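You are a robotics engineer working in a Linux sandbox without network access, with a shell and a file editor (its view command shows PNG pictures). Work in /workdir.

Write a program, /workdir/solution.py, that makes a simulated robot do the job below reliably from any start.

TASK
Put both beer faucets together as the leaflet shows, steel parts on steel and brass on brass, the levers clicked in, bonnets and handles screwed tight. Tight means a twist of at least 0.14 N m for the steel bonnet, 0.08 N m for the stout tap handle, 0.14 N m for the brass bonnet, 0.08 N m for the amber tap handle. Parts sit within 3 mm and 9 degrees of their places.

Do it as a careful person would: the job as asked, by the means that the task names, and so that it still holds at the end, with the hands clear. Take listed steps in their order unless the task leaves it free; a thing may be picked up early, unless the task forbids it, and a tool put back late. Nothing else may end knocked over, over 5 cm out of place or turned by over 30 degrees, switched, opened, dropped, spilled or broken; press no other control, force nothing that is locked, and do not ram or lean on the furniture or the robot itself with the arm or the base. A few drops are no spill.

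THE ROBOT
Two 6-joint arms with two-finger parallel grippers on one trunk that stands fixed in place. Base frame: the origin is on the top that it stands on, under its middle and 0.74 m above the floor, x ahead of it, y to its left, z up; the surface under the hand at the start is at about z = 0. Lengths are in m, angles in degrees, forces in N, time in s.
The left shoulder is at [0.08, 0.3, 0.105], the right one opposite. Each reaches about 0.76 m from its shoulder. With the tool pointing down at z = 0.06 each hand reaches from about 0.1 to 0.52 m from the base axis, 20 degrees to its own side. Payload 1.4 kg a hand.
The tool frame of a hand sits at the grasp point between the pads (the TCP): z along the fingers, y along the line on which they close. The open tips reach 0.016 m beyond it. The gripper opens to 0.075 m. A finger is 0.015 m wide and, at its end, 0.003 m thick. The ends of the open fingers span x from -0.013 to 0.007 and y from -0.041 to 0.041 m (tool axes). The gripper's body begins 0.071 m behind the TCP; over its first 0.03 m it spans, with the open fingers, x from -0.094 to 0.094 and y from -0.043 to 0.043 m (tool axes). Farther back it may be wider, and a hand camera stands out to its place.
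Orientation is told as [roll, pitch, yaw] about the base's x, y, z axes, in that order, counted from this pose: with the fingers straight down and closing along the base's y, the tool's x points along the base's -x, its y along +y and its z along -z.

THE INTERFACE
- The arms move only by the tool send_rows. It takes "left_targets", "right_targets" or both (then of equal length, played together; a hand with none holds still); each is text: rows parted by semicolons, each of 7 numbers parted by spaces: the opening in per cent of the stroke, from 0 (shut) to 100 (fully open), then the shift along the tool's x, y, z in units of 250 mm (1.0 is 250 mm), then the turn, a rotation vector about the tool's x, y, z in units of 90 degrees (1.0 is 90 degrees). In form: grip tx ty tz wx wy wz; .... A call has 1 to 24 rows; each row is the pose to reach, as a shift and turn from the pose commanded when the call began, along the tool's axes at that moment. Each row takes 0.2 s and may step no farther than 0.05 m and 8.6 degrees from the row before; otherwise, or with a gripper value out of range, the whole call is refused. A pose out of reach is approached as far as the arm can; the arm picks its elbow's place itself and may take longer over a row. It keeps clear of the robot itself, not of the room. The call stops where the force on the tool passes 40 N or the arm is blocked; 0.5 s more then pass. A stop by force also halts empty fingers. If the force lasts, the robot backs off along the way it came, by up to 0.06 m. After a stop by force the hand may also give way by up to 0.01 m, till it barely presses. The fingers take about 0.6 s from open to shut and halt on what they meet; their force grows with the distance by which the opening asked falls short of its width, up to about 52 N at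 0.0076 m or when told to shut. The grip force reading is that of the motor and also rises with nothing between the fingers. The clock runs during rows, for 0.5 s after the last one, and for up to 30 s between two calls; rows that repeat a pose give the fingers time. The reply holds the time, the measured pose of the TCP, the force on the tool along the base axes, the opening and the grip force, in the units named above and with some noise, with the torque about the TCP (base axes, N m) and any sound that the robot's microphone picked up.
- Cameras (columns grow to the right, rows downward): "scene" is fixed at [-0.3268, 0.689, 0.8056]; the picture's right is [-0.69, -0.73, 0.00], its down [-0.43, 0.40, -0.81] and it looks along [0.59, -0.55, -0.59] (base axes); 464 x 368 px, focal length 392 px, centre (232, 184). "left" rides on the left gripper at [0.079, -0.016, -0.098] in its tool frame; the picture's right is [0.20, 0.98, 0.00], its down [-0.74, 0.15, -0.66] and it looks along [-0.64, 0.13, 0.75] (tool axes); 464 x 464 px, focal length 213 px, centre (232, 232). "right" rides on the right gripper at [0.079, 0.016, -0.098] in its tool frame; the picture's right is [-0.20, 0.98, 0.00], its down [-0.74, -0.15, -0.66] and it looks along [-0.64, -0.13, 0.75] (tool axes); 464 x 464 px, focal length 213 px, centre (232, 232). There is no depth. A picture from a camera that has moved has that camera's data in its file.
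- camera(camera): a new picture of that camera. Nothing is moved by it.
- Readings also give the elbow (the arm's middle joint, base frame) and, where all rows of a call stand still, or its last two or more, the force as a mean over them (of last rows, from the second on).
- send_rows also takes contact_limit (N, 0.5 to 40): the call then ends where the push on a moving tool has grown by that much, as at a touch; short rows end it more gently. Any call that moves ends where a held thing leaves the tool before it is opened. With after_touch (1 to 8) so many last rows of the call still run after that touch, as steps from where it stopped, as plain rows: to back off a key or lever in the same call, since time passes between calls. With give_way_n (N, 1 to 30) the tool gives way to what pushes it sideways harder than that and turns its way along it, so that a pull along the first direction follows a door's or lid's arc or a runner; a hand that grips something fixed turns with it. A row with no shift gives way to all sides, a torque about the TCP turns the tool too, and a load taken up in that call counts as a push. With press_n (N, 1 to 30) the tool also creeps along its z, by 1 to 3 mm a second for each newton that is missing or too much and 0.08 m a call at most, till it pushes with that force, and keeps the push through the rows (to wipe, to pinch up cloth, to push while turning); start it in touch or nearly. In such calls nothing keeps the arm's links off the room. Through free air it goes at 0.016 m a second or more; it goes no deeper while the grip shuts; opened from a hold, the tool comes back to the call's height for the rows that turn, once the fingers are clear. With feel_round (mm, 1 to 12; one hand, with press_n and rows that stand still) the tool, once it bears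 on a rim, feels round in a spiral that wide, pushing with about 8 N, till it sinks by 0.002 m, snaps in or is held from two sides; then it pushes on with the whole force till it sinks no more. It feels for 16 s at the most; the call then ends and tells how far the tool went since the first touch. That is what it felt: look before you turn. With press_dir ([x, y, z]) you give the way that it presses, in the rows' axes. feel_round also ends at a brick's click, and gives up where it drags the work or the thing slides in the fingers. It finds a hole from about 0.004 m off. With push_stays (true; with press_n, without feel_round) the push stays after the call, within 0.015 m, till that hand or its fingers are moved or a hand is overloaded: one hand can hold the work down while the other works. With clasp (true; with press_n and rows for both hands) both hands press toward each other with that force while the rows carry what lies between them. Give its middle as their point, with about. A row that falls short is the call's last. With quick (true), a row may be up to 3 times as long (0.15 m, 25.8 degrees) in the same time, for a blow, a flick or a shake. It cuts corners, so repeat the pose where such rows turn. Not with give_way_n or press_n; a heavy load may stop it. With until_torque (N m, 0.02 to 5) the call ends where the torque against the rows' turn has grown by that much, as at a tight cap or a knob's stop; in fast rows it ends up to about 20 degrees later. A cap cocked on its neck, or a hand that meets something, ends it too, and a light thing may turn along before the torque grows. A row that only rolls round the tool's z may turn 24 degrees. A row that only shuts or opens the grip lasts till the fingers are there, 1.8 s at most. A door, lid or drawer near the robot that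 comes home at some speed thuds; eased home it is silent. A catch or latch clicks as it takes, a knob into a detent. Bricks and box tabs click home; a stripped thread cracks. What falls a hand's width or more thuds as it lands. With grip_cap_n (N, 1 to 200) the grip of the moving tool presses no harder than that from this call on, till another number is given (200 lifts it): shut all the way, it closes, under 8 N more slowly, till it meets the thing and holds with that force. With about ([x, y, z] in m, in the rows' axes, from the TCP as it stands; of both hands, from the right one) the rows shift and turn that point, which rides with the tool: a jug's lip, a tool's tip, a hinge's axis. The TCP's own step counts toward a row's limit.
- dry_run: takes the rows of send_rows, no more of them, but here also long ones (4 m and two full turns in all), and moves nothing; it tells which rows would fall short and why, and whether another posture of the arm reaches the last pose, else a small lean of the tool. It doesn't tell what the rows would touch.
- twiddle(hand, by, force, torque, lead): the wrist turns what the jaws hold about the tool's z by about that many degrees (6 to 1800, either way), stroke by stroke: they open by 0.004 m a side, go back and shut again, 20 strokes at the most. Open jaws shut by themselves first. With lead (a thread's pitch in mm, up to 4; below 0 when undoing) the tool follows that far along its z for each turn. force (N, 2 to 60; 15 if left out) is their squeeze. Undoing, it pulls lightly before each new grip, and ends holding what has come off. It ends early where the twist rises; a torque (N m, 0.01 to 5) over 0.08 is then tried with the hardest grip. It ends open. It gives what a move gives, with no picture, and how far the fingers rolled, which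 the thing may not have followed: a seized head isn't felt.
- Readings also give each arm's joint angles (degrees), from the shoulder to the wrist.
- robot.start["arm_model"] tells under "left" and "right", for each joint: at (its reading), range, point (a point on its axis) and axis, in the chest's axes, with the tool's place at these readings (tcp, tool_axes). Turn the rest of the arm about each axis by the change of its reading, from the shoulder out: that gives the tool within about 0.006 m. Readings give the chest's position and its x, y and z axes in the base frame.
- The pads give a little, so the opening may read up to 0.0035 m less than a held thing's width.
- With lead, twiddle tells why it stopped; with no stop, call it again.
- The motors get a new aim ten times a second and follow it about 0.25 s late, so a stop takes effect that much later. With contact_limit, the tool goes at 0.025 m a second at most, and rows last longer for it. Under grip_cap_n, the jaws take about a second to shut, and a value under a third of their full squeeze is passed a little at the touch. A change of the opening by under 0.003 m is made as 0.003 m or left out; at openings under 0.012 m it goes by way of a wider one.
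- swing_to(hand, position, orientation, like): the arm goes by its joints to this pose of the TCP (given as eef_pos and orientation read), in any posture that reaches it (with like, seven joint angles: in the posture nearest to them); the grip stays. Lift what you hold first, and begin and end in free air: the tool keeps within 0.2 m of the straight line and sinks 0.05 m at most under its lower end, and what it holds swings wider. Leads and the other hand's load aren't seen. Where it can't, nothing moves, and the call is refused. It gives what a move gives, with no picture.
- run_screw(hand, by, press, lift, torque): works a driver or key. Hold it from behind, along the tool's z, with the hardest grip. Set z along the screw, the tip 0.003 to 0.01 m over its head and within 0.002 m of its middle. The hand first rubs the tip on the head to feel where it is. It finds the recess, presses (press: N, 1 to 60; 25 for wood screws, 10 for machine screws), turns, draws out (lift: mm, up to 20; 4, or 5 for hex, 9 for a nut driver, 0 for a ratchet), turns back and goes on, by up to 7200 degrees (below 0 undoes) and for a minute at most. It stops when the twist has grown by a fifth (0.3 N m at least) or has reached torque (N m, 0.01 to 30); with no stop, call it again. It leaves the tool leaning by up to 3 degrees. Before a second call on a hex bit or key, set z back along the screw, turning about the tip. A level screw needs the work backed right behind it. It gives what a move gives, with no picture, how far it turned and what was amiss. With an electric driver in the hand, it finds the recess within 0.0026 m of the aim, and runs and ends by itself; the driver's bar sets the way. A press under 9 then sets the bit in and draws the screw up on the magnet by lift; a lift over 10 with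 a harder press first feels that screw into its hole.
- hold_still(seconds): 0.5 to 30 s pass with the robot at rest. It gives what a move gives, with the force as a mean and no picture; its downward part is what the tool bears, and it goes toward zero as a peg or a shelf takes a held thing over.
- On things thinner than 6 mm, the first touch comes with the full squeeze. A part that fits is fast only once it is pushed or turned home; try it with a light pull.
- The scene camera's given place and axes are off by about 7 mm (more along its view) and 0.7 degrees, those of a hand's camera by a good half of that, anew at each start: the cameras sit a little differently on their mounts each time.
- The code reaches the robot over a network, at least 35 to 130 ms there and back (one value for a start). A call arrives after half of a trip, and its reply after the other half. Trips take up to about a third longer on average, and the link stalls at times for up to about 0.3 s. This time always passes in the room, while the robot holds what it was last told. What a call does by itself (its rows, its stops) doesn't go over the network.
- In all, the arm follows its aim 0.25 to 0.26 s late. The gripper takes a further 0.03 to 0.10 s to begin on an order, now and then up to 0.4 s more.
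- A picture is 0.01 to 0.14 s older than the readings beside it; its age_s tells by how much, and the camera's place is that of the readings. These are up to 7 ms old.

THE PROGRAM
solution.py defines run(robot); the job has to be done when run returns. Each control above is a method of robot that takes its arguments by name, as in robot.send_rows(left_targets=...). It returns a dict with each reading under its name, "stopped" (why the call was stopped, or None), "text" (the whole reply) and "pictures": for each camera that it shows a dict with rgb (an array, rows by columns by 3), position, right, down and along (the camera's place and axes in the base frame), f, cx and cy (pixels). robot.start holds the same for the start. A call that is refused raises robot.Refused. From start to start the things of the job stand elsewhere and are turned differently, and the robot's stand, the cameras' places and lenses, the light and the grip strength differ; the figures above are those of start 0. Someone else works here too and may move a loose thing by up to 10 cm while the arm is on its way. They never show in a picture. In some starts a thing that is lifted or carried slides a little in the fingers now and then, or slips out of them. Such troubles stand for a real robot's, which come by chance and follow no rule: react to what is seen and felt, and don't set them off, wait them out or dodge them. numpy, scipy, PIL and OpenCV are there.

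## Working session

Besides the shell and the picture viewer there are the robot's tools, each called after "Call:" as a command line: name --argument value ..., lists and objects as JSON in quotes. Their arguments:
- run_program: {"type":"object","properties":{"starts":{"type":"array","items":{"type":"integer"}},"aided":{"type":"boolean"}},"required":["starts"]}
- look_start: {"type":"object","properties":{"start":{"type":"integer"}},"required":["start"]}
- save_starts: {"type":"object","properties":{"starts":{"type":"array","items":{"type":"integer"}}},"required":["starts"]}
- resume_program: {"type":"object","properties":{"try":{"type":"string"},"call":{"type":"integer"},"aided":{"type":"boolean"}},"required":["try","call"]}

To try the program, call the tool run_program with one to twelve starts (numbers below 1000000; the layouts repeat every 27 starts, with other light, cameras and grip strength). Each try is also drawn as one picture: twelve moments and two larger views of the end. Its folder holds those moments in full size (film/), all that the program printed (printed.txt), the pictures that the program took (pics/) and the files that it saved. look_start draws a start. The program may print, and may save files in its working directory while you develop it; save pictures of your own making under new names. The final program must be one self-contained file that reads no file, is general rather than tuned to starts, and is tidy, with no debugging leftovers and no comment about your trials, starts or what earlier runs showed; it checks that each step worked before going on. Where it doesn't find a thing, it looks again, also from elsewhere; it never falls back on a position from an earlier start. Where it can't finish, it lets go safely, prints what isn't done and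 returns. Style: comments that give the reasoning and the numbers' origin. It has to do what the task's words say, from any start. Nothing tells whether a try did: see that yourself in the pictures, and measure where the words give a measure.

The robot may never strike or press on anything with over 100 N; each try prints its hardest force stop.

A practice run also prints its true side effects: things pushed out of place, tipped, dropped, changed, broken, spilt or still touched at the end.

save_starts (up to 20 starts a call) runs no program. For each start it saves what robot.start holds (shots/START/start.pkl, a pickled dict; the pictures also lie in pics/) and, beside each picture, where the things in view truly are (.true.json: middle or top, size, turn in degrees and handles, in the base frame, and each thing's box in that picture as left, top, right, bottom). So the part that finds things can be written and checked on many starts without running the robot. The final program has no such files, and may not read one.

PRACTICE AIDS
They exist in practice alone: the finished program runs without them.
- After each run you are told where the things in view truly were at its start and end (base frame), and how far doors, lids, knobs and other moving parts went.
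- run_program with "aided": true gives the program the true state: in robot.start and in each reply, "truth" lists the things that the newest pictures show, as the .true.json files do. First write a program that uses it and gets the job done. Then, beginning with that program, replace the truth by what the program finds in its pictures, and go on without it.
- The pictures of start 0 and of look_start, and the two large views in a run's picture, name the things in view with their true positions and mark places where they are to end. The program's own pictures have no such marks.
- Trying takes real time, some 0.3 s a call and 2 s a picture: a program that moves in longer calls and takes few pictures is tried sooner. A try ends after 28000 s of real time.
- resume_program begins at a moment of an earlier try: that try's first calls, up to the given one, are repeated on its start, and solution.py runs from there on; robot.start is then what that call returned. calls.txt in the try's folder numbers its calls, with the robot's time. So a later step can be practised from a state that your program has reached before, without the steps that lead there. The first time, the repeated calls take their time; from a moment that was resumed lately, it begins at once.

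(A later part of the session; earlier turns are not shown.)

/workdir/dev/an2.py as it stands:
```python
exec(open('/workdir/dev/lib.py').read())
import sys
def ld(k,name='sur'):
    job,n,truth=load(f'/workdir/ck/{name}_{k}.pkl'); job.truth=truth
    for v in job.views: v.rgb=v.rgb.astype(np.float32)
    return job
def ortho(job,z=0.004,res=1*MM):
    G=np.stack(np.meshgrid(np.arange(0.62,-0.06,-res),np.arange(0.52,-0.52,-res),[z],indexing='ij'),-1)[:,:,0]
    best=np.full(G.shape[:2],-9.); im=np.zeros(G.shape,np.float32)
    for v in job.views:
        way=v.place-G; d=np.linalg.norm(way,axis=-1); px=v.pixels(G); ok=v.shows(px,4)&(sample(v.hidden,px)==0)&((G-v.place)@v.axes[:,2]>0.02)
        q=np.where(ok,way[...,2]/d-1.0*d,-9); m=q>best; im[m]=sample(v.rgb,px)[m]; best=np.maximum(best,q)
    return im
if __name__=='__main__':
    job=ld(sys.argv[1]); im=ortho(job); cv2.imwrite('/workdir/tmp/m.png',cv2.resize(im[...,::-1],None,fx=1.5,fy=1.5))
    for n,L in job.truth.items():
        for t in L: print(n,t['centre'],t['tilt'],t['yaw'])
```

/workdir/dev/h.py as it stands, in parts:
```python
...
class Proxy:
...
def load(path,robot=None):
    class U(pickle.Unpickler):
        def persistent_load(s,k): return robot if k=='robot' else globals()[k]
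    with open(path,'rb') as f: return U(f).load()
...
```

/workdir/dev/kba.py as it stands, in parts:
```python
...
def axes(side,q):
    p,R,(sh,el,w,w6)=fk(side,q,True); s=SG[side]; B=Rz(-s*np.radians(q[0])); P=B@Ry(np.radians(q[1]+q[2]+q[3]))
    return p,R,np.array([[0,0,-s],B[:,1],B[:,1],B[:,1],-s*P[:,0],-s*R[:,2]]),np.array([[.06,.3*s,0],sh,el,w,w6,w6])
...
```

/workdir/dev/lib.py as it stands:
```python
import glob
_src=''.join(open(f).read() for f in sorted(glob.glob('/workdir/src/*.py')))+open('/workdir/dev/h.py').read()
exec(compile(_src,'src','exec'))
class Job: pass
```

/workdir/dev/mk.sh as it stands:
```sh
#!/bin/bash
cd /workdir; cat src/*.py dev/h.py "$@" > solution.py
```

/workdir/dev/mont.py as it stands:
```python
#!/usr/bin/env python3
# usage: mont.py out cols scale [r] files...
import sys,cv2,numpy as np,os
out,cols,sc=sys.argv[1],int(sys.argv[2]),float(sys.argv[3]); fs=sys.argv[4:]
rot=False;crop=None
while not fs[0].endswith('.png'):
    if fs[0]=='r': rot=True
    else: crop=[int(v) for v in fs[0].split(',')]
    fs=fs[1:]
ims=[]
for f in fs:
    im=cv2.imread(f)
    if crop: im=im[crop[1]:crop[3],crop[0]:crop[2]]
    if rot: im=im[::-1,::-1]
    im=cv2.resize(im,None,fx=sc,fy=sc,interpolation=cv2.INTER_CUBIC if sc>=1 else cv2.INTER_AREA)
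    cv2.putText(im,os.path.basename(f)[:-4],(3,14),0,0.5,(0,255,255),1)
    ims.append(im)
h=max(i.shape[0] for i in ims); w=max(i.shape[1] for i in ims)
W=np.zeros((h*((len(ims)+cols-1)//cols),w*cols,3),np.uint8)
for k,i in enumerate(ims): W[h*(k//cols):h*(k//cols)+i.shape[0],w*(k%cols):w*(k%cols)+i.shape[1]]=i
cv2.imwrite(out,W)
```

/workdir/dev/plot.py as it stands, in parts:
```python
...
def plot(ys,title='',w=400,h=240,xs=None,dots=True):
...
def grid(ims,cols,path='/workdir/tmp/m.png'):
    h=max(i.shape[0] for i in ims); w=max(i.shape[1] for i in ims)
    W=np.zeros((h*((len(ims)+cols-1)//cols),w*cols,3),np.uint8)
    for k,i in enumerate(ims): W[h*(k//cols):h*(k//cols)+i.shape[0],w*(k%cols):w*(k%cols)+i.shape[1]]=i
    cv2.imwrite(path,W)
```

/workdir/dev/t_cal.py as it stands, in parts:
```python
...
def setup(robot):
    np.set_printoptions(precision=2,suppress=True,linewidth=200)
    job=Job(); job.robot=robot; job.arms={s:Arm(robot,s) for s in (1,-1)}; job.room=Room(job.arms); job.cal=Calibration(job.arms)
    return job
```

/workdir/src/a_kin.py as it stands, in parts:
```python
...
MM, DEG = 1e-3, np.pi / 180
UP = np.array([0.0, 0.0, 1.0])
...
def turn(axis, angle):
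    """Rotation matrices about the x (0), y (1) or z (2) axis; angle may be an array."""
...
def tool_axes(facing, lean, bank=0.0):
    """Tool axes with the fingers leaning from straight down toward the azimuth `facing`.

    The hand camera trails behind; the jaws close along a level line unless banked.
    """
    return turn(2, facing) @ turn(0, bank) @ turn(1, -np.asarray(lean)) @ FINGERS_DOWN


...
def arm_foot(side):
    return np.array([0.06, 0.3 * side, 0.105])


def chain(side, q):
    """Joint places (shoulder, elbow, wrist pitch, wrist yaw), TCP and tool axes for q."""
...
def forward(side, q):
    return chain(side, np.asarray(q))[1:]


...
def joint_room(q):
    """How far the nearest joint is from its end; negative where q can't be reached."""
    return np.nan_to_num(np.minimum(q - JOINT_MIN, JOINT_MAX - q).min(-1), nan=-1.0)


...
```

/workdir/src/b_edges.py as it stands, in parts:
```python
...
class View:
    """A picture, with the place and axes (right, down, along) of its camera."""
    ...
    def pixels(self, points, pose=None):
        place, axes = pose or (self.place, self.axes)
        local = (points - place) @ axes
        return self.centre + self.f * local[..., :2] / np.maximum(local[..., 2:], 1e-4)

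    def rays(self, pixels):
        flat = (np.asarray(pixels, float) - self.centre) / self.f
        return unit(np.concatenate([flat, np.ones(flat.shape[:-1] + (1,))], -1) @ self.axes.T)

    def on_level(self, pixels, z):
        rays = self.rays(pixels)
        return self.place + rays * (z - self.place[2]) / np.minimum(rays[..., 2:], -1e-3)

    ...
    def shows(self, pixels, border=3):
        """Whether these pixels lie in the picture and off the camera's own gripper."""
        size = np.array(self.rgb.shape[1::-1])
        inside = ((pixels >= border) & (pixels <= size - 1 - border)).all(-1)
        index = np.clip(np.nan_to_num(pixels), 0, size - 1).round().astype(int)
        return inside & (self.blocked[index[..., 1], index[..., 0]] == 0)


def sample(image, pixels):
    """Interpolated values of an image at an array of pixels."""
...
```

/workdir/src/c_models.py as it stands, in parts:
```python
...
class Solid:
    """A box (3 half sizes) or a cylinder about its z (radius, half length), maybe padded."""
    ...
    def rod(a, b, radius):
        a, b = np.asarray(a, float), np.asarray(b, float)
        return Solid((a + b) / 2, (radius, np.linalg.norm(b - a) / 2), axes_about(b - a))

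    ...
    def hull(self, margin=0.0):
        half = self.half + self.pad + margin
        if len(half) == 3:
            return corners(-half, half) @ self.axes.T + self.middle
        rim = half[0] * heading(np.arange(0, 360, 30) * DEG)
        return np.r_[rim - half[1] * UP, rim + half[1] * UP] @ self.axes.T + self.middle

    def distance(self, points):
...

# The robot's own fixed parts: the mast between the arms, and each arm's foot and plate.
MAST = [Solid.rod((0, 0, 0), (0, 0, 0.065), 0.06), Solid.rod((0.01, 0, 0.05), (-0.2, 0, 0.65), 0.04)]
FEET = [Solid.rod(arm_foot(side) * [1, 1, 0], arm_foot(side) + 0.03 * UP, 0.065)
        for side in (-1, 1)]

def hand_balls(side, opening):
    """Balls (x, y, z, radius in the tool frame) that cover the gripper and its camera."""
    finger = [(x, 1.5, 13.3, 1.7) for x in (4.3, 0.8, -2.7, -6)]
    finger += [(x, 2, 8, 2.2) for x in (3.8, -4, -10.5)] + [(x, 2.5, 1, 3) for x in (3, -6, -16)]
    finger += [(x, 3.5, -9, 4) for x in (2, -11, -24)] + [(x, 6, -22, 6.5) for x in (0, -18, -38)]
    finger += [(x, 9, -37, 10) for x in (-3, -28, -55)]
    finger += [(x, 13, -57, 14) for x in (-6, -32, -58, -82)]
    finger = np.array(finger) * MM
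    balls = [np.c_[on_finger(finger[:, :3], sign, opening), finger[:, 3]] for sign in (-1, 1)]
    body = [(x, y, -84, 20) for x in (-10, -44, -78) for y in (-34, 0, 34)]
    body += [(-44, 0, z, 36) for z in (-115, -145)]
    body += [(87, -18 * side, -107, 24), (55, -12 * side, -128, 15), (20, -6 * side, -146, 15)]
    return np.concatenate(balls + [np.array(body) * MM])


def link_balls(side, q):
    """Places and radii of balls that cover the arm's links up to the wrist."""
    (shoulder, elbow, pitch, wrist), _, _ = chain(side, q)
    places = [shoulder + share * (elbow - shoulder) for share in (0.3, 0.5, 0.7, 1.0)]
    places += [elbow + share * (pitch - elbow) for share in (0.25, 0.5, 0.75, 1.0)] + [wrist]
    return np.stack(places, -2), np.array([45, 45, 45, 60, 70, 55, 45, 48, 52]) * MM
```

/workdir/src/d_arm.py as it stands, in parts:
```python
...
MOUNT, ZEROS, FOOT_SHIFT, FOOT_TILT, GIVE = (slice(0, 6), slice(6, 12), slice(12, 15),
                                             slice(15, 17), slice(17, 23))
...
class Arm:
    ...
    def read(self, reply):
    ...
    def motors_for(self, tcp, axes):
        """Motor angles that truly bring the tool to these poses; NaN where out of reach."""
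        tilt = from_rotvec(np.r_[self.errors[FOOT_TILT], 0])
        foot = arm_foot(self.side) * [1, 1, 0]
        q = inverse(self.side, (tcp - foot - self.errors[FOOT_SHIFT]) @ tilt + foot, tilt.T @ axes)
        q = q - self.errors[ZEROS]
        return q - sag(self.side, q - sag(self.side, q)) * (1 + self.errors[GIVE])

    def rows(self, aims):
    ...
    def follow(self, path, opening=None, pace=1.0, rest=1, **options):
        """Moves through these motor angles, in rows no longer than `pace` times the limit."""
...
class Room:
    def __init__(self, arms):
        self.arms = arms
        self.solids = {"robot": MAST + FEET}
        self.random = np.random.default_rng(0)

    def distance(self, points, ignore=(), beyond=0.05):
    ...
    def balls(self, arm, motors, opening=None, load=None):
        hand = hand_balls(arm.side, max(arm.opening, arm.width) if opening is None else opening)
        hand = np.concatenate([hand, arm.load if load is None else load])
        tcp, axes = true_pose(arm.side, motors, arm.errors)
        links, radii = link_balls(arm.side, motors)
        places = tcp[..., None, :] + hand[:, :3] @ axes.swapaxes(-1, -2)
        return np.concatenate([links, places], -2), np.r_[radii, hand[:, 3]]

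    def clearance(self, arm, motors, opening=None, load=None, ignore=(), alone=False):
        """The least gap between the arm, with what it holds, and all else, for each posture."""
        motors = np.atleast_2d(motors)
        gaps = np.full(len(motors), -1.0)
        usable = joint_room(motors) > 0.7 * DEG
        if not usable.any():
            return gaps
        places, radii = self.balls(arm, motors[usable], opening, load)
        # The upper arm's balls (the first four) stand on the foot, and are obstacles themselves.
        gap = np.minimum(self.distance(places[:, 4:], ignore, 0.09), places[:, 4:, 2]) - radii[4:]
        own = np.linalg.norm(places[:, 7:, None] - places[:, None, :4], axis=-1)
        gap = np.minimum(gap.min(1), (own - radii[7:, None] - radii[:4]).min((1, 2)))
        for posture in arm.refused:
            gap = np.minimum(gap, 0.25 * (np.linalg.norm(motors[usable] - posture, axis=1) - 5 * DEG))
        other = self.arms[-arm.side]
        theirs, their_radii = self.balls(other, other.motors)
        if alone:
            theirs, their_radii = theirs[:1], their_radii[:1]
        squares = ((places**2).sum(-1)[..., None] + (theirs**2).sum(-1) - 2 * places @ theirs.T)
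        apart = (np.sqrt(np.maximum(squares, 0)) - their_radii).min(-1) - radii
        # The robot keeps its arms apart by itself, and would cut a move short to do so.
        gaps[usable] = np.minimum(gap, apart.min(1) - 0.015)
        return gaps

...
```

View /workdir/runs/029_start4/film.png

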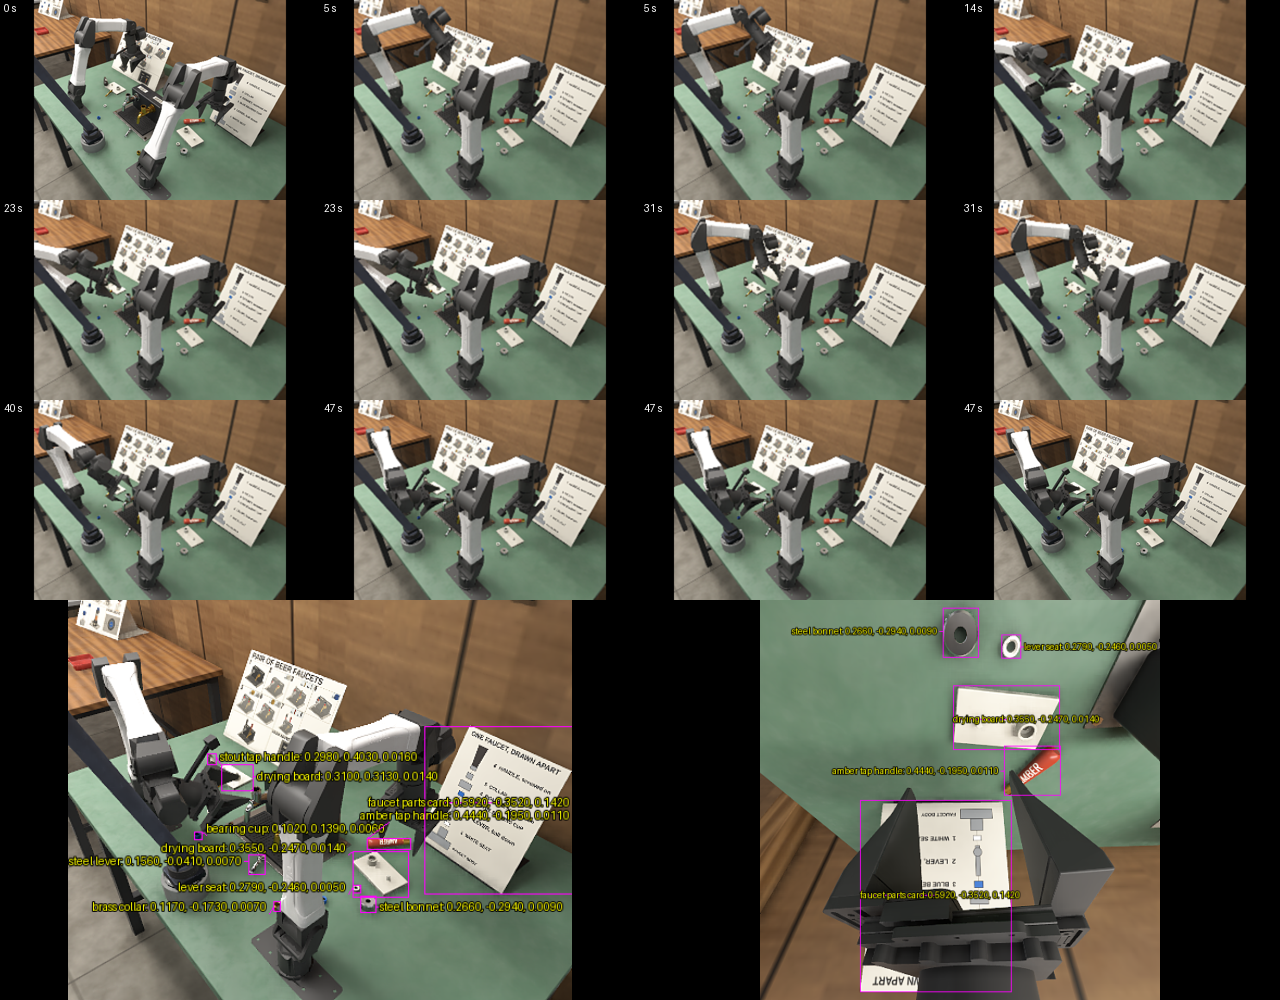

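```bash
cd /workdir && python3 - <<'E'
import pickle,glob,numpy as np
for k in [0,1,2,3,4,5,6,8,9,10,11,12,13]:
    try: s=pickle.load(open(f'shots/{k}/start.pkl','rb'))
    except Exception as e: print(k,e); continue
    print(k,s['chest position'],np.round(s['pictures']['scene']['position'],2),s.get('head pan, tilt'),[round(s['pictures'][c]['f']) for c in s['pictures']], np.round(s['arm_model']['left'][0]['point'] if isinstance(s['arm_model']['left'],list) else list(s['arm_model']['left'].values())[0][0]['point'],4))
E
```

```text
Traceback (most recent call last):
  File "<stdin>", line 5, in <module>
TypeError: 'float' object is not subscriptable
```

```bash
cd /workdir && python3 - <<'E'
import pickle,glob,numpy as np
for k in [0,1,2,3,4,5,6,8,9,10,11,12,13]:
    try: s=pickle.load(open(f'shots/{k}/start.pkl','rb'))
    except Exception as e: print(k,e); continue
    print(k,s['chest position'],np.round(s['pictures']['scene']['position'],2),s.get('head pan, tilt'),[round(s['pictures'][c]['f']) for c in s['pictures']])
E
cat > dev/t4.py <<'E'
def run(robot):
    job=setup(Proxy(robot)); a=job.arms[1]; print(a.motors/DEG,robot.start['left_elbow']); p,r=link_balls(1,a.motors)
    for x,y in zip(p,r): print(x/MM,y,[round((s.distance(x)-y)/MM) for s in MAST])
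    print(robot.start['text'][:300])
    im=robot.camera(camera='scene')['pictures']['scene']
E
dev/mk.sh dev/t_cal.py dev/t4.py
```

```text
0 [-0.0, -0.0002, 0.105] [-0.33  0.69  0.81] None [392, 213, 213]
1 [0.0001, -0.0001, 0.1049] [-0.09 -0.01  0.62] [-4.7, 59.1] [233, 213, 213]
2 [-0.0002, -0.0, 0.1049] [-0.74 -1.2   0.91] None [506, 213, 213]
3 [-0.0, 0.0001, 0.1049] [-0.08  0.    0.63] [0.6, 50.4] [174, 213, 213]
4 [0.0001, 0.0001, 0.105] [-0.24 -0.69  0.75] None [412, 213, 213]
5 [0.0001, -0.0, 0.105] [-0.09 -0.    0.62] [-3.5, 64.2] [227, 213, 213]
6 [-0.0, -0.0001, 0.105] [0.02 0.51 0.92] None [385, 213, 213]
8 [-0.0, 0.0, 0.1049] [-0.32 -0.77  0.45] None [476, 213, 213]
9 [0.0, -0.0001, 0.105] [-0.09 -0.01  0.62] [-8.3, 58.9] [205, 213, 213]
10 [0.0001, 0.0002, 0.1051] [-0.66 -0.9   0.73] None [506, 213, 213]
11 [0.0, -0.0001, 0.105] [-0.09 -0.01  0.62] [-4.3, 60.1] [208, 213, 213]
12 [0.0001, 0.0, 0.1047] [-0.09  0.    0.62] [1.7, 57.5] [224, 213, 213]
13 [-0.0002, 0.0001, 0.1049] [-0.09  0.02  0.61] [13.6, 64.8] [238, 213, 213]
```

Call:
resume_program --try "029_start4" --call 38

```text
start 4: the program ran to its end; ended at 47 s after 1 calls; force stops 0; side effects: none; picture: runs/030_start4/film.png
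truly, at the start (base frame, m): lever seat middle [0.176, 0.203, 0.005], turned 146.0 degrees; bearing cup middle [0.102, 0.139, 0.006], turned -9.0 degrees; lever seat middle [0.279, -0.246, 0.005], turned 28.0 degrees; brass collar middle [0.117, -0.173, 0.007], turned 15.0 degrees; steel lever middle [0.156, -0.041, 0.007], turned 130.0 degrees; steel bonnet middle [0.266, -0.294, 0.009], turned 162.0 degrees; stout tap handle middle [0.298, 0.403, 0.016], turned 149.0 degrees; brass lever middle [0.253, 0.289, 0.009], turned 139.0 degrees; brass bonnet middle [0.356, 0.17, 0.009], turned -87.0 degrees; amber tap handle middle [0.444, -0.195, 0.011], turned 55.0 degrees; drying board middle [0.355, -0.247, 0.014], turned -100.0 degrees; drying board middle [0.31, 0.313, 0.014], turned -85.0 degrees; leaflet middle [0.545, 0.351, 0.133], turned -86.0 degrees; faucet parts card middle [0.592, -0.352, 0.142], turned -93.0 degrees
truly, at the end (base frame, m): bearing cup middle [0.102, 0.139, 0.006], turned -9.0 degrees; lever seat middle [0.279, -0.246, 0.005], turned 28.0 degrees; brass collar middle [0.117, -0.173, 0.007], turned 15.0 degrees; steel lever middle [0.156, -0.041, 0.007], turned 130.0 degrees; steel bonnet middle [0.266, -0.294, 0.009], turned 162.0 degrees; stout tap handle middle [0.298, 0.403, 0.016], turned 149.0 degrees; brass bonnet middle [0.356, 0.17, 0.009], turned -87.0 degrees; amber tap handle middle [0.444, -0.195, 0.011], turned 55.0 degrees; drying board middle [0.355, -0.247, 0.014], turned -100.0 degrees; faucet parts card middle [0.592, -0.352, 0.142], turned -93.0 degrees; drying board middle [0.31, 0.313, 0.014], turned -85.0 degrees
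[  95.7   -12.96  132.17   57.16  148.75 -109.58] [0.064, 0.339, 0.3621]
[ 59.78 297.78 182.18] 0.045 [225, 226]
[ 60.95 309.57 233.64] 0.045 [261, 243]
[ 62.13 321.35 285.09] 0.045 [301, 260]
[ 63.89 339.03 362.27] 0.06 [352, 272]
[ 57.86 278.56 345.48] 0.07 [289, 203]
[ 51.83 218.09 328.68] 0.055 [256, 160]
[ 45.79 157.62 311.89] 0.045 [223, 113]
[ 39.76  97.15 295.09] 0.048 [186, 58]
[ 39.29  92.48 221.24] 0.052000000000000005 [109, 33]
time: 46.8
left_eef_pos: [0.2003, 0.0584, 0.1715]
left_orientation: [-23.6, 55.6, 144.2]
left_wrist_force: [0.4, -3.0, -1.4]
left_torque: [-0.23, 0.11, -0.03]
left_grip_width: 0.075
left_grip_force: 0.0
left_joint angles: [95.7, -13.0, 0.0, 132.2, 57.2, 148.8, -109.6]
left_elbow: [0.064, 0.339, 0.36
```

```bash
cd /workdir && cat > dev/t4.py <<'E'
def run(robot):
    job=setup(Proxy(robot)); a=job.arms[1]; q=a.motors.copy()
    def ask(goal):
        aims=np.linspace(a.aim,goal,25)[1:]
        t=robot.dry_run(**a.rows(aims))['text']; m=re.search(r"fall short: row (\d+)(.{0,150})",t)
        return (aims[int(m.group(1))-1],m.group(2)) if m else (None,t[:100])
    g=q.copy(); g[0]+=12*DEG; r,t=ask(g); print(None if r is None else r/DEG,t)
    g[0]=70*DEG; a.follow([g])
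    for z in (0.12,0.18,0.25,0.32,0.4):
      for yaw in (-90,):
        for x in (0.06,0.0,-0.06,-0.12):
            A=tool_axes(yaw*DEG,90*DEG); s=a.motors_for(np.array([x,0.0,z])+0*UP,A)
            if joint_room(s)<0: A=tool_axes(yaw*DEG,60*DEG); s=a.motors_for(np.array([x,0.0,z]),A)
            if joint_room(s)<0: continue
            r,t=ask(s)
            print(z,x,None if r is None else forward(1,r)[0]/MM,t[:70])
E
dev/mk.sh dev/t_cal.py dev/t4.py; python3 - <<'E'
import pickle
s=pickle.load(open('/workdir/shots/4/start.pkl','rb')); print(s.keys()); print(s['arm_model'].keys())
E
python3 dev/mont.py tmp/m.png 2 1.7 shots/2/pics/000_scene.png shots/10/pics/000_scene.png shots/8/pics/000_scene.png shots/6/pics/000_scene.png
```

```text
dict_keys(['stopped', 'text', 'time', 'left_eef_pos', 'left_orientation', 'left_wrist_force', 'left_torque', 'left_grip_width', 'left_grip_force', 'left_joint angles', 'left_elbow', 'right_eef_pos', 'right_orientation', 'right_wrist_force', 'right_torque', 'right_grip_width', 'right_grip_force', 'right_joint angles', 'right_elbow', 'chest position', 'chest axes', 'pictures', 'arm_model'])
dict_keys(['left', 'right'])
```

Call:
resume_program --try "029_start4" --call 38

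```text
start 4: the program ran to its end; ended at 51 s after 22 calls; force stops 0; side effects: none; picture: runs/031_start4/film.png
truly, at the start (base frame, m): lever seat middle [0.176, 0.203, 0.005], turned 146.0 degrees; bearing cup middle [0.102, 0.139, 0.006], turned -9.0 degrees; lever seat middle [0.279, -0.246, 0.005], turned 28.0 degrees; brass collar middle [0.117, -0.173, 0.007], turned 15.0 degrees; steel lever middle [0.156, -0.041, 0.007], turned 130.0 degrees; steel bonnet middle [0.266, -0.294, 0.009], turned 162.0 degrees; stout tap handle middle [0.298, 0.403, 0.016], turned 149.0 degrees; brass lever middle [0.253, 0.289, 0.009], turned 139.0 degrees; brass bonnet middle [0.356, 0.17, 0.009], turned -87.0 degrees; amber tap handle middle [0.444, -0.195, 0.011], turned 55.0 degrees; drying board middle [0.355, -0.247, 0.014], turned -100.0 degrees; drying board middle [0.31, 0.313, 0.014], turned -85.0 degrees; leaflet middle [0.545, 0.351, 0.133], turned -86.0 degrees; faucet parts card middle [0.592, -0.352, 0.142], turned -93.0 degrees
truly, at the end (base frame, m): lever seat middle [0.176, 0.203, 0.005], turned 146.0 degrees; bearing cup middle [0.102, 0.139, 0.006], turned -9.0 degrees; lever seat middle [0.279, -0.246, 0.005], turned 28.0 degrees; bearing cup middle [0.201, -0.223, 0.006], turned -48.0 degrees; brass collar middle [0.117, -0.173, 0.007], turned 15.0 degrees; steel lever middle [0.156, -0.041, 0.007], turned 130.0 degrees; steel bonnet middle [0.266, -0.294, 0.009], turned 162.0 degrees; brass bonnet middle [0.356, 0.17, 0.009], turned -87.0 degrees; amber tap handle middle [0.444, -0.195, 0.011], turned 55.0 degrees; drying board middle [0.355, -0.247, 0.014], turned -100.0 degrees; faucet parts card middle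 [0.592, -0.352, 0.142], turned -93.0 degrees; leaflet middle [0.545, 0.351, 0.133], turned -86.0 degrees
[ 102.7   -12.96  132.17   57.16  148.75 -109.58] , 15, 16, 17, 18, 19, 20, 21, 22, 23, 24 (row 14: the arm would meet the robot's body; short by 0.003 m and 1.0 degrees; no clear posture reaches the 
0.12 0.06 None every row is in reach
0.12 0.0 [105.39  20.03 108.51] , 19, 20, 21, 22, 23, 24 (row 18: the arm would meet the robot's body;
0.12 -0.06 [142.58   8.3   98.95] , 14, 15, 16, 17, 18, 19, 20, 21, 22, 23, 24 (row 13: the arm would me
0.12 -0.12 [151.58   1.88 115.9 ] , 12, 13, 14, 15, 16, 17, 18, 19, 20, 21, 22, 23, 24 (row 11: the arm 
0.18 0.06 None every row is in reach
0.18 0.0 [ 84.71   0.87 147.86] , 20, 22, 23, 24 (row 19: the arm would meet the robot's body; short b
0.18 -0.06 [128.52  11.15 141.39] , 15, 16, 17, 18, 19, 20, 21, 22, 23, 24 (row 14: the arm would meet t
0.18 -0.12 [135.72   2.53 148.86] , 13, 14, 15, 16, 17, 18, 19, 20, 21, 22, 23, 24 (row 12: the arm woul
0.25 0.06 None every row is in reach
0.25 0.0 [ -0.32  -0.67 257.82]  (row 24: the arm would meet the robot's body; short by 0.024 m and 10
0.25 -0.06 [111.52   5.32 187.87] , 16, 17, 18, 19, 20, 21, 22, 23, 24 (row 15: the arm would meet the r
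0.25 -0.12 [117.66  -2.62 188.3 ] , 14, 15, 16, 17, 18, 19, 20, 21, 22, 23, 24 (row 13: the arm would me
0.32 0.06 None every row is in reach
0.32 0.0 None every row is in reach
0.32 -0.06 [ 91.76  -5.13 238.22] , 17, 18, 19, 20, 21, 22, 23, 24 (row 16: the arm would meet the robot
0.32 -0.12 [ 96.63 -12.62 231.56] , 15, 16, 17, 18, 19, 20, 21, 22, 23, 24 (row 14: the arm would meet t
0.4 0.06 None every row is in reach
0.4 0.0 None every row is in reach
0.4 -0.06 [ 50.5  -19.86 314.95] , 19, 20, 21, 22, 23, 24 (row 18: the arm would meet the robot's body;
0.4 -0.12 [ 72.26 -25.97 287.9 ] , 16, 17, 18, 19, 20, 21, 22, 23, 24 (row 15: the arm would meet the r
```

View /workdir/tmp/m.png

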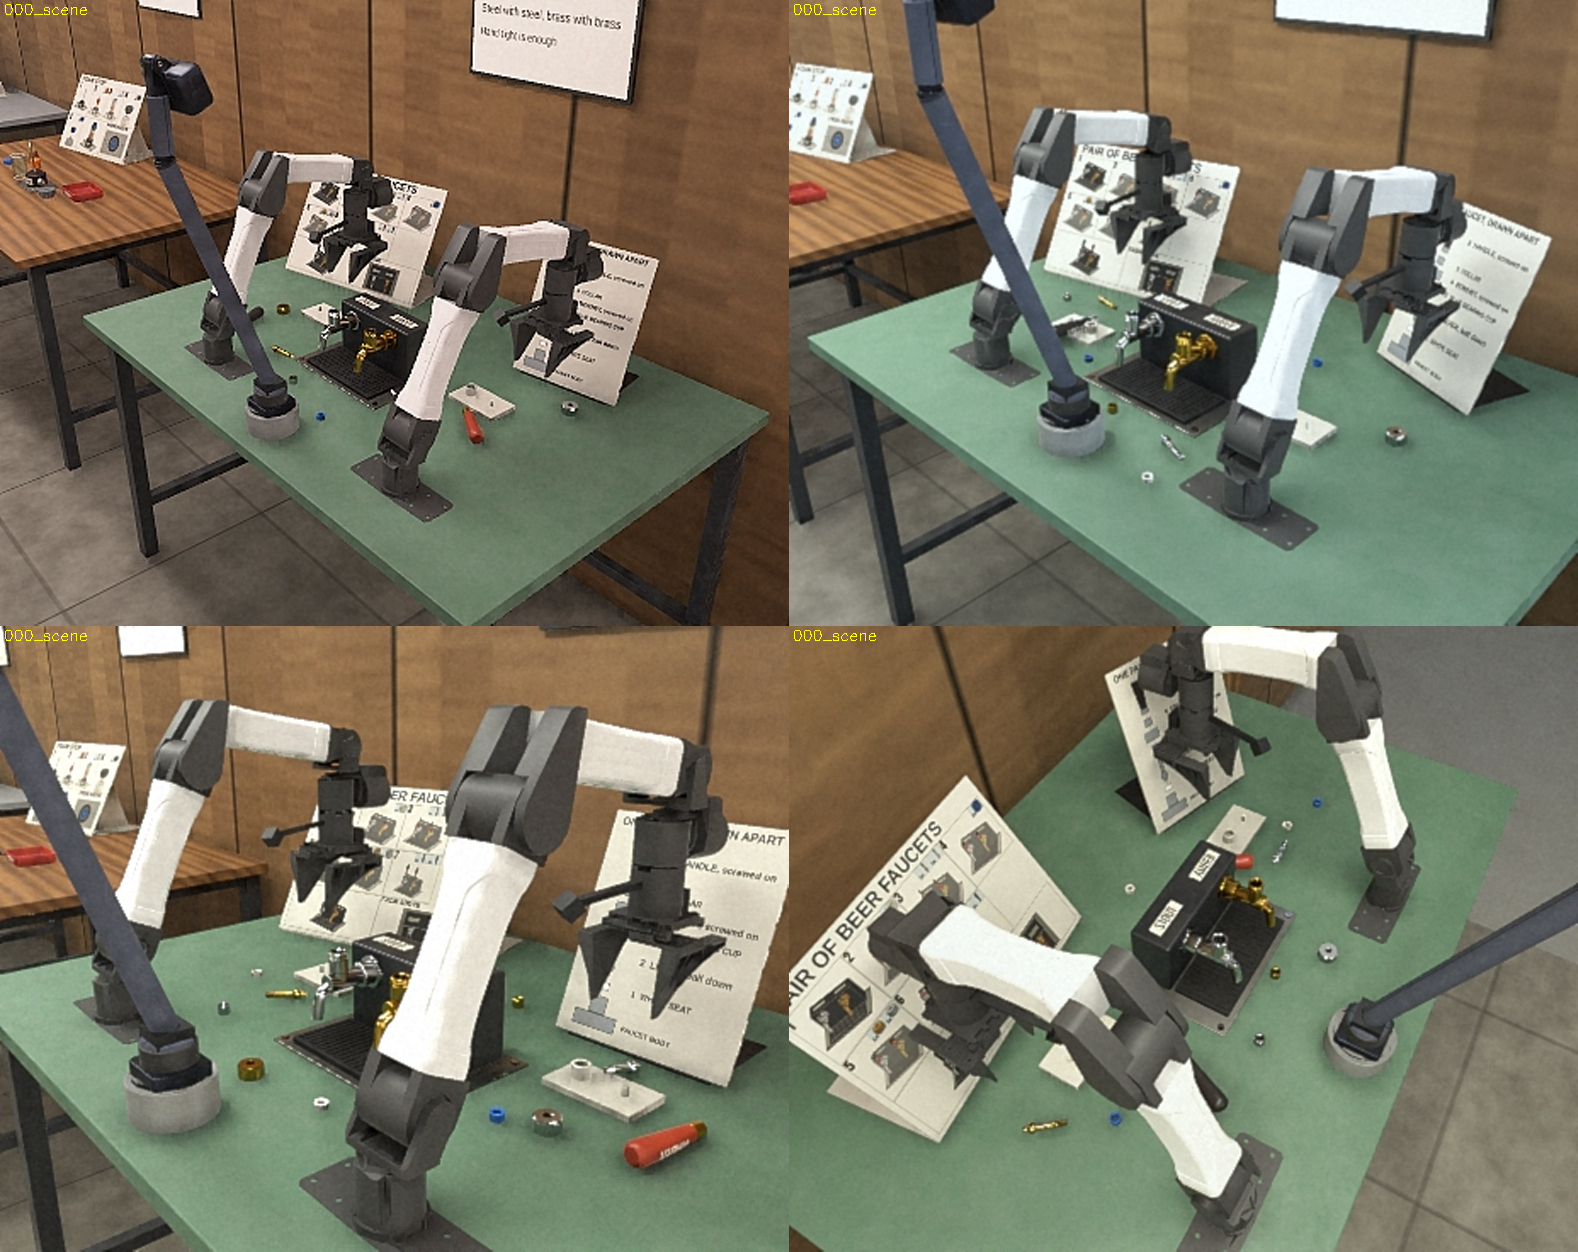

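```bash
cd /workdir && cat > dev/an3.py <<'E'
exec(open('/workdir/dev/lib.py').read())
ims=[]
class R: pass
for k,crop in ((8,(150,30,464,368)),(4,(100,0,464,368))):
    s=pickle.load(open(f'/workdir/shots/{k}/start.pkl','rb')); r=R(); r.start=s; arms={x:Arm(r,x) for x in(1,-1)}; room=Room(arms)
    v=View(s['pictures']['scene']); Z=2.6; im=cv2.resize((255*(v.rgb/255)**0.7).astype(np.uint8)[...,::-1],None,fx=Z,fy=Z,interpolation=cv2.INTER_CUBIC)
    for a in arms.values():
        p,rad=room.balls(a,a.motors)
        for c,q in zip(p,rad):
            if q>0.008: cv2.circle(im,tuple(((v.pixels(c)+.5)*Z).astype(int)),int(Z*v.f*q/((c-v.place)@v.axes[:,2])),(0,255,255),1,cv2.LINE_AA)
    for so in room.solids['robot']:
        h=so.hull(); h=h[(h-v.place)@v.axes[:,2]>0.05]
        cv2.polylines(im,[cv2.convexHull(((v.pixels(h)+.5)*Z).astype(np.int32))],True,(0,0,255),1)
    ims.append(im[:,int(crop[0]*Z)*0:])
cv2.imwrite('/workdir/tmp/m.png',np.concatenate([i[:,:] for i in ims],0))
E
python3 dev/an3.py
```

```text
(no output)
```

View /workdir/tmp/m.png

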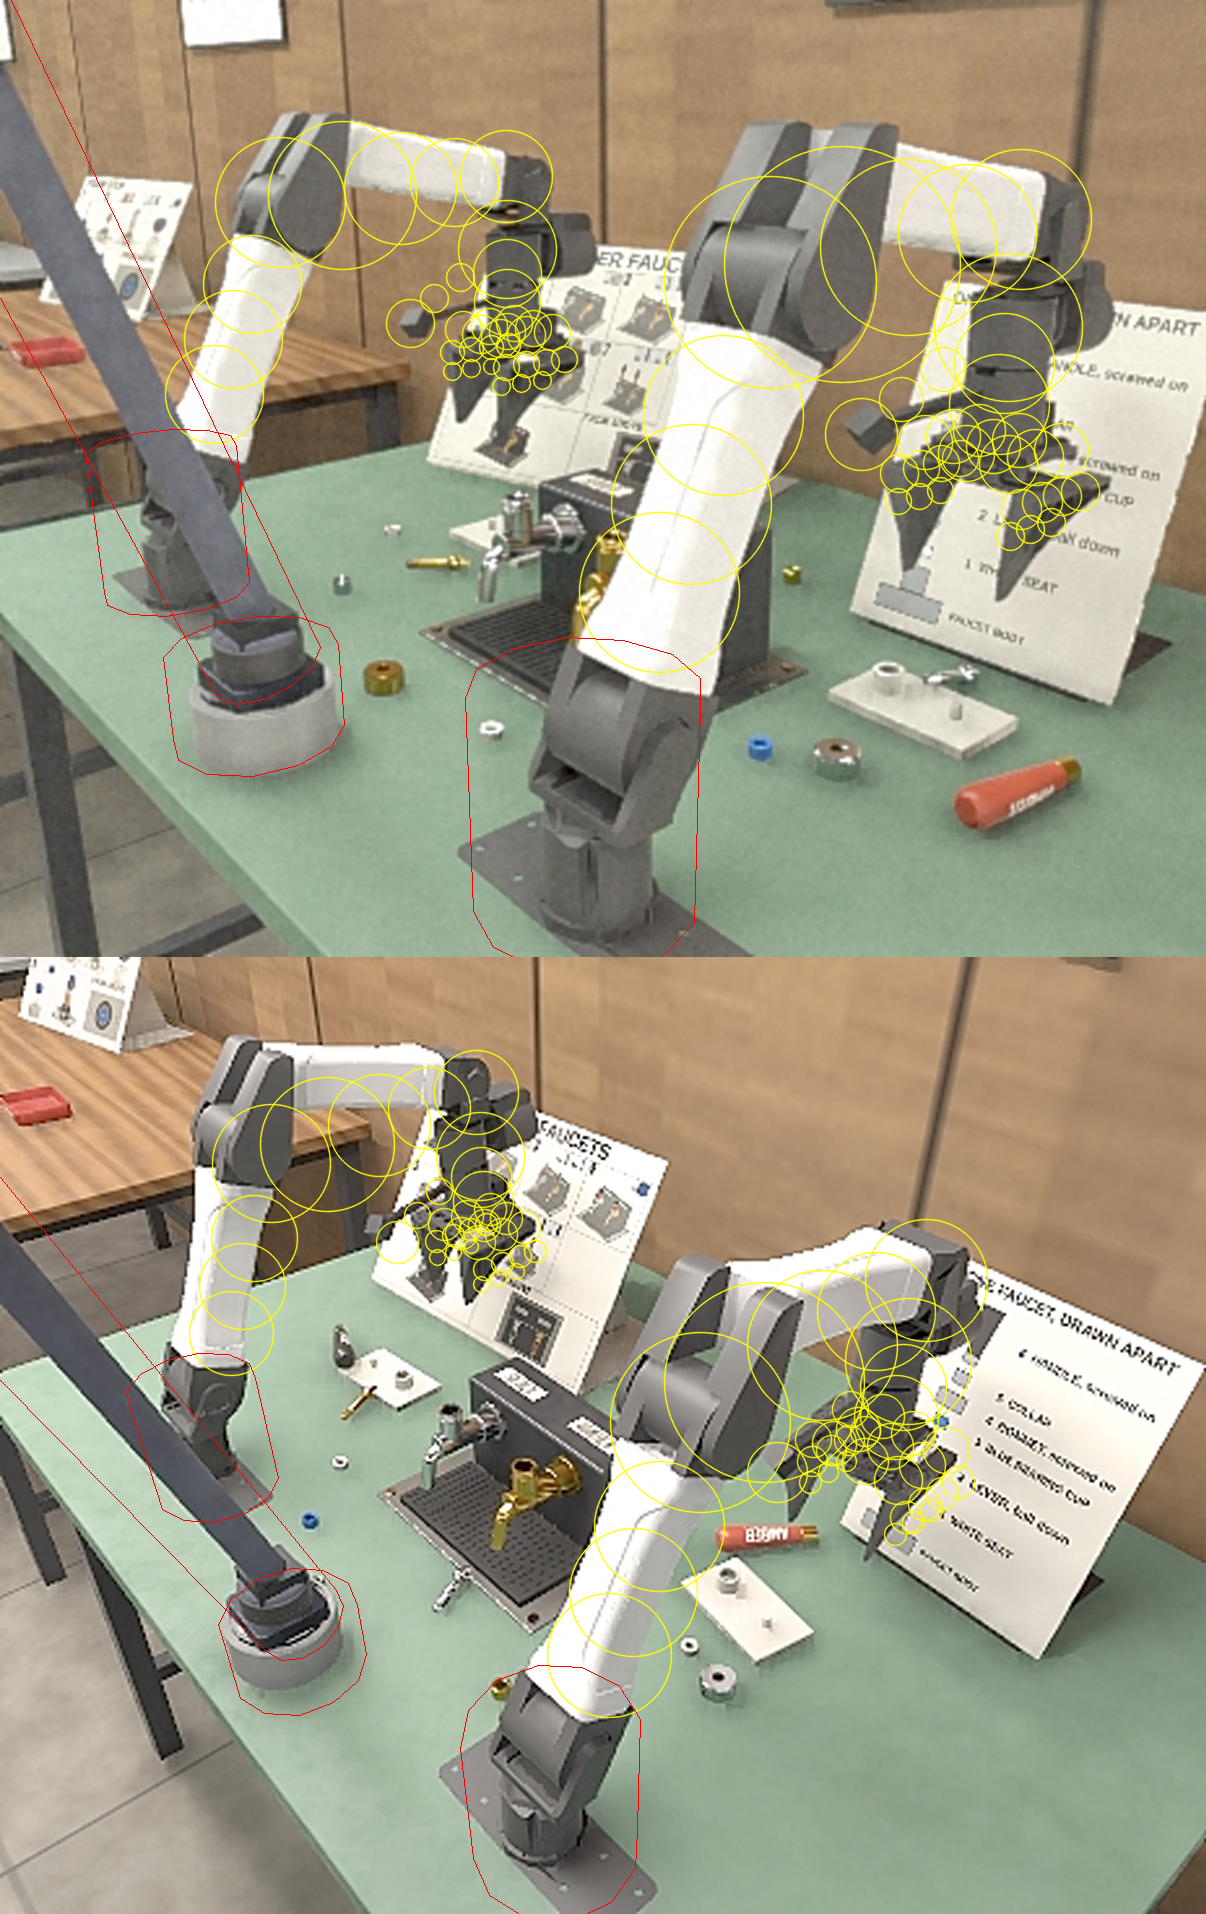

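```bash
cd /workdir && python3 - <<'E'
s=open('src/c_models.py').read()
a=s.index("# The robot's own fixed parts"); b=s.index("def hand_balls")
s=s[:a]+'''# The mast between the arms: its foot, its leaning pole and the room under its head.
MAST = [Solid.rod((0, 0, 0), (0, 0, 0.05), 0.051), Solid.rod((0, 0, 0), (0, 0, 0.09), 0.043),
        Solid.rod((0, 0, 0.07), (-0.2, 0, 0.55), 0.033), Solid.rod((0, 0, 0.07), (-0.1, 0, 0.65), 0.033)]


def foot_solids(middle):
    """An arm's plate, its base motor and the room that its shoulder sweeps."""
    return [Solid(middle, (0.037, 0.101, 0.003)), Solid.rod(middle, middle + 0.07 * UP, 0.039),
            Solid.rod(middle + 0.06 * UP, middle + 0.14 * UP, 0.06)]


'''+s[b:]
a=s.index("def link_balls")
s=s[:a]+'''UPPER_BALLS, WRIST_BALLS = 4, 3


def link_balls(side, q):
    """Places and radii of balls that cover the upper arm, the forearm and the wrist."""
    (shoulder, elbow, pitch, wrist), _, _ = chain(side, q)
    yaw = turn(2, -side * q[..., 0])
    forearm = (yaw @ turn(1, q[..., 1] + q[..., 2]))[..., 2]
    motor_side = -(yaw @ turn(1, q[..., 1] + q[..., 2] + q[..., 3]))[..., 0]
    places = [shoulder + share * (elbow - shoulder) for share in (0.3, 0.5, 0.7, 1.0)]
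    places += [pitch - back * forearm for back in (0.21, 0.15, 0.1, 0.05, 0.0)]
    places += [wrist, wrist + 0.057 * motor_side]
    return np.stack(places, -2), np.array([45, 45, 45, 60, 58, 42, 42, 42, 48, 50, 43]) * MM
'''
open('src/c_models.py','w').write(s)
s=open('src/d_arm.py').read()
s=s.replace('''self.solids = {"robot": MAST + FEET}
        self.random = np.random.default_rng(0)
''','''self.solids = {}
        self.place_robot()
        self.random = np.random.default_rng(0)

    def place_robot(self):
        self.solids["robot"] = MAST + [
            solid for side, arm in self.arms.items()
            for solid in foot_solids((arm_foot(side) + arm.errors[FOOT_SHIFT]) * [1, 1, 0])]
''')
s=s.replace('''        # The upper arm's balls (the first four) stand on the foot, and are obstacles themselves.
        gap = np.minimum(self.distance(places[:, 4:], ignore, 0.09), places[:, 4:, 2]) - radii[4:]
        own = np.linalg.norm(places[:, 7:, None] - places[:, None, :4], axis=-1)
        gap = np.minimum(gap.min(1), (own - radii[7:, None] - radii[:4]).min((1, 2)))
''','''        # The upper arm stands on its foot, so it counts only as an obstacle for the hand.
        upper, lower, hand = slice(0, 4), slice(4, None), slice(8, None)
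        gap = np.minimum(self.distance(places[:, lower], ignore, 0.09), places[:, lower, 2])
        own = np.linalg.norm(places[:, hand, None] - places[:, None, upper], axis=-1)
        gap = np.minimum((gap - radii[lower]).min(1),
                         (own - radii[hand, None] - radii[upper]).min((1, 2)))
''')
open('src/d_arm.py','w').write(s)
s=open('src/c_models.py').read().replace("UPPER_BALLS, WRIST_BALLS = 4, 3\n\n\n","")
open('src/c_models.py','w').write(s)
E
cat > dev/an4.py <<'E'
exec(open('/workdir/dev/an2.py').read().split("if __name__")[0])
def logs(v):
    L=np.log(cv2.GaussianBlur(v.rgb,(0,0),0.5)+8); px=np.stack(np.meshgrid(np.arange(4,464,8.),np.arange(4,464,8.)),-1).reshape(-1,2)
    P=v.on_level(px,0); ok=v.shows(px)&(sample(v.hidden,px)==0)&(abs(P[:,1])<0.5)&(abs(P[:,0]-0.25)<0.3)&(v.rays(px)[:,2]<-0.2); c=sample(L,px[ok]); c=c[(c[:,1]-c[:,0]>0.08)&(c[:,1]-c[:,2]>0.03)]
    v.mat=np.median(c,0) if len(c)>20 else None; v.nmat=len(c)
    return None if v.mat is None else L-v.mat
def avg(job,z,res=1.3*MM):
    G=np.stack(np.meshgrid(np.arange(0.55,-0.03,-res),np.arange(0.48,-0.48,-res),[z],indexing='ij'),-1)[:,:,0].astype(np.float32)
    W=np.zeros(G.shape[:2])+1e-9; S=np.zeros(G.shape)
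    for v in job.views:
        if not hasattr(v,'L'): v.L=logs(v)
        if v.L is None: continue
        way=v.place-G; d=np.linalg.norm(way,axis=-1); px=v.pixels(G); ok=v.shows(px,4)&(sample(v.hidden,px)==0)&((G-v.place)@v.axes[:,2]>0.02)
        w=ok*(way[...,2]/d)**4*(0.25/d)**3; W+=w; S+=w[...,None]*sample(v.L,px)
    return S/W[...,None]
if __name__=='__main__':
    ims=[]
    for k in sys.argv[1:]:
        job=ld(k); ims.append(np.exp(avg(job,0.011))*[90,125,95])
        M=np.array([v.mat for v in job.views if v.mat is not None]); sd=np.array([v.side for v in job.views if v.mat is not None])
        for s in(1,-1): C=M[sd==s]; C=np.c_[C[:,1],C[:,0]-C[:,1],C[:,2]-C[:,1]]; print(k,s,C.mean(0),C.std(0))
    import plot; plot.grid([i.clip(0,255).astype(np.uint8)[...,::-1] for i in ims],2)
E
cd dev && python3 an4.py 0 8 10 13 3 12
```

```text
0 1 [ 4.84 -0.13 -0.28] [0.12 0.01 0.01]
0 -1 [ 4.8  -0.17 -0.23] [0.09 0.01 0.01]
8 1 [ 4.92 -0.13 -0.28] [0.12 0.01 0.01]
8 -1 [ 4.95 -0.16 -0.22] [0.09 0.01 0.01]
10 1 [ 5.04 -0.21 -0.16] [0.14 0.01 0.01]
10 -1 [ 4.92 -0.19 -0.17] [0.07 0.01 0.01]
13 1 [ 4.98 -0.21 -0.15] [0.19 0.02 0.01]
13 -1 [ 5.04 -0.23 -0.12] [0.08 0.01 0.01]
3 1 [ 4.77 -0.18 -0.16] [0.11 0.01 0.01]
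3 -1 [ 4.99 -0.17 -0.18] [0.11 0.01 0.01]
12 1 [ 5.02 -0.15 -0.24] [0.12 0.01 0.01]
12 -1 [ 5.09 -0.22 -0.18] [0.1  0.02 0.02]
```

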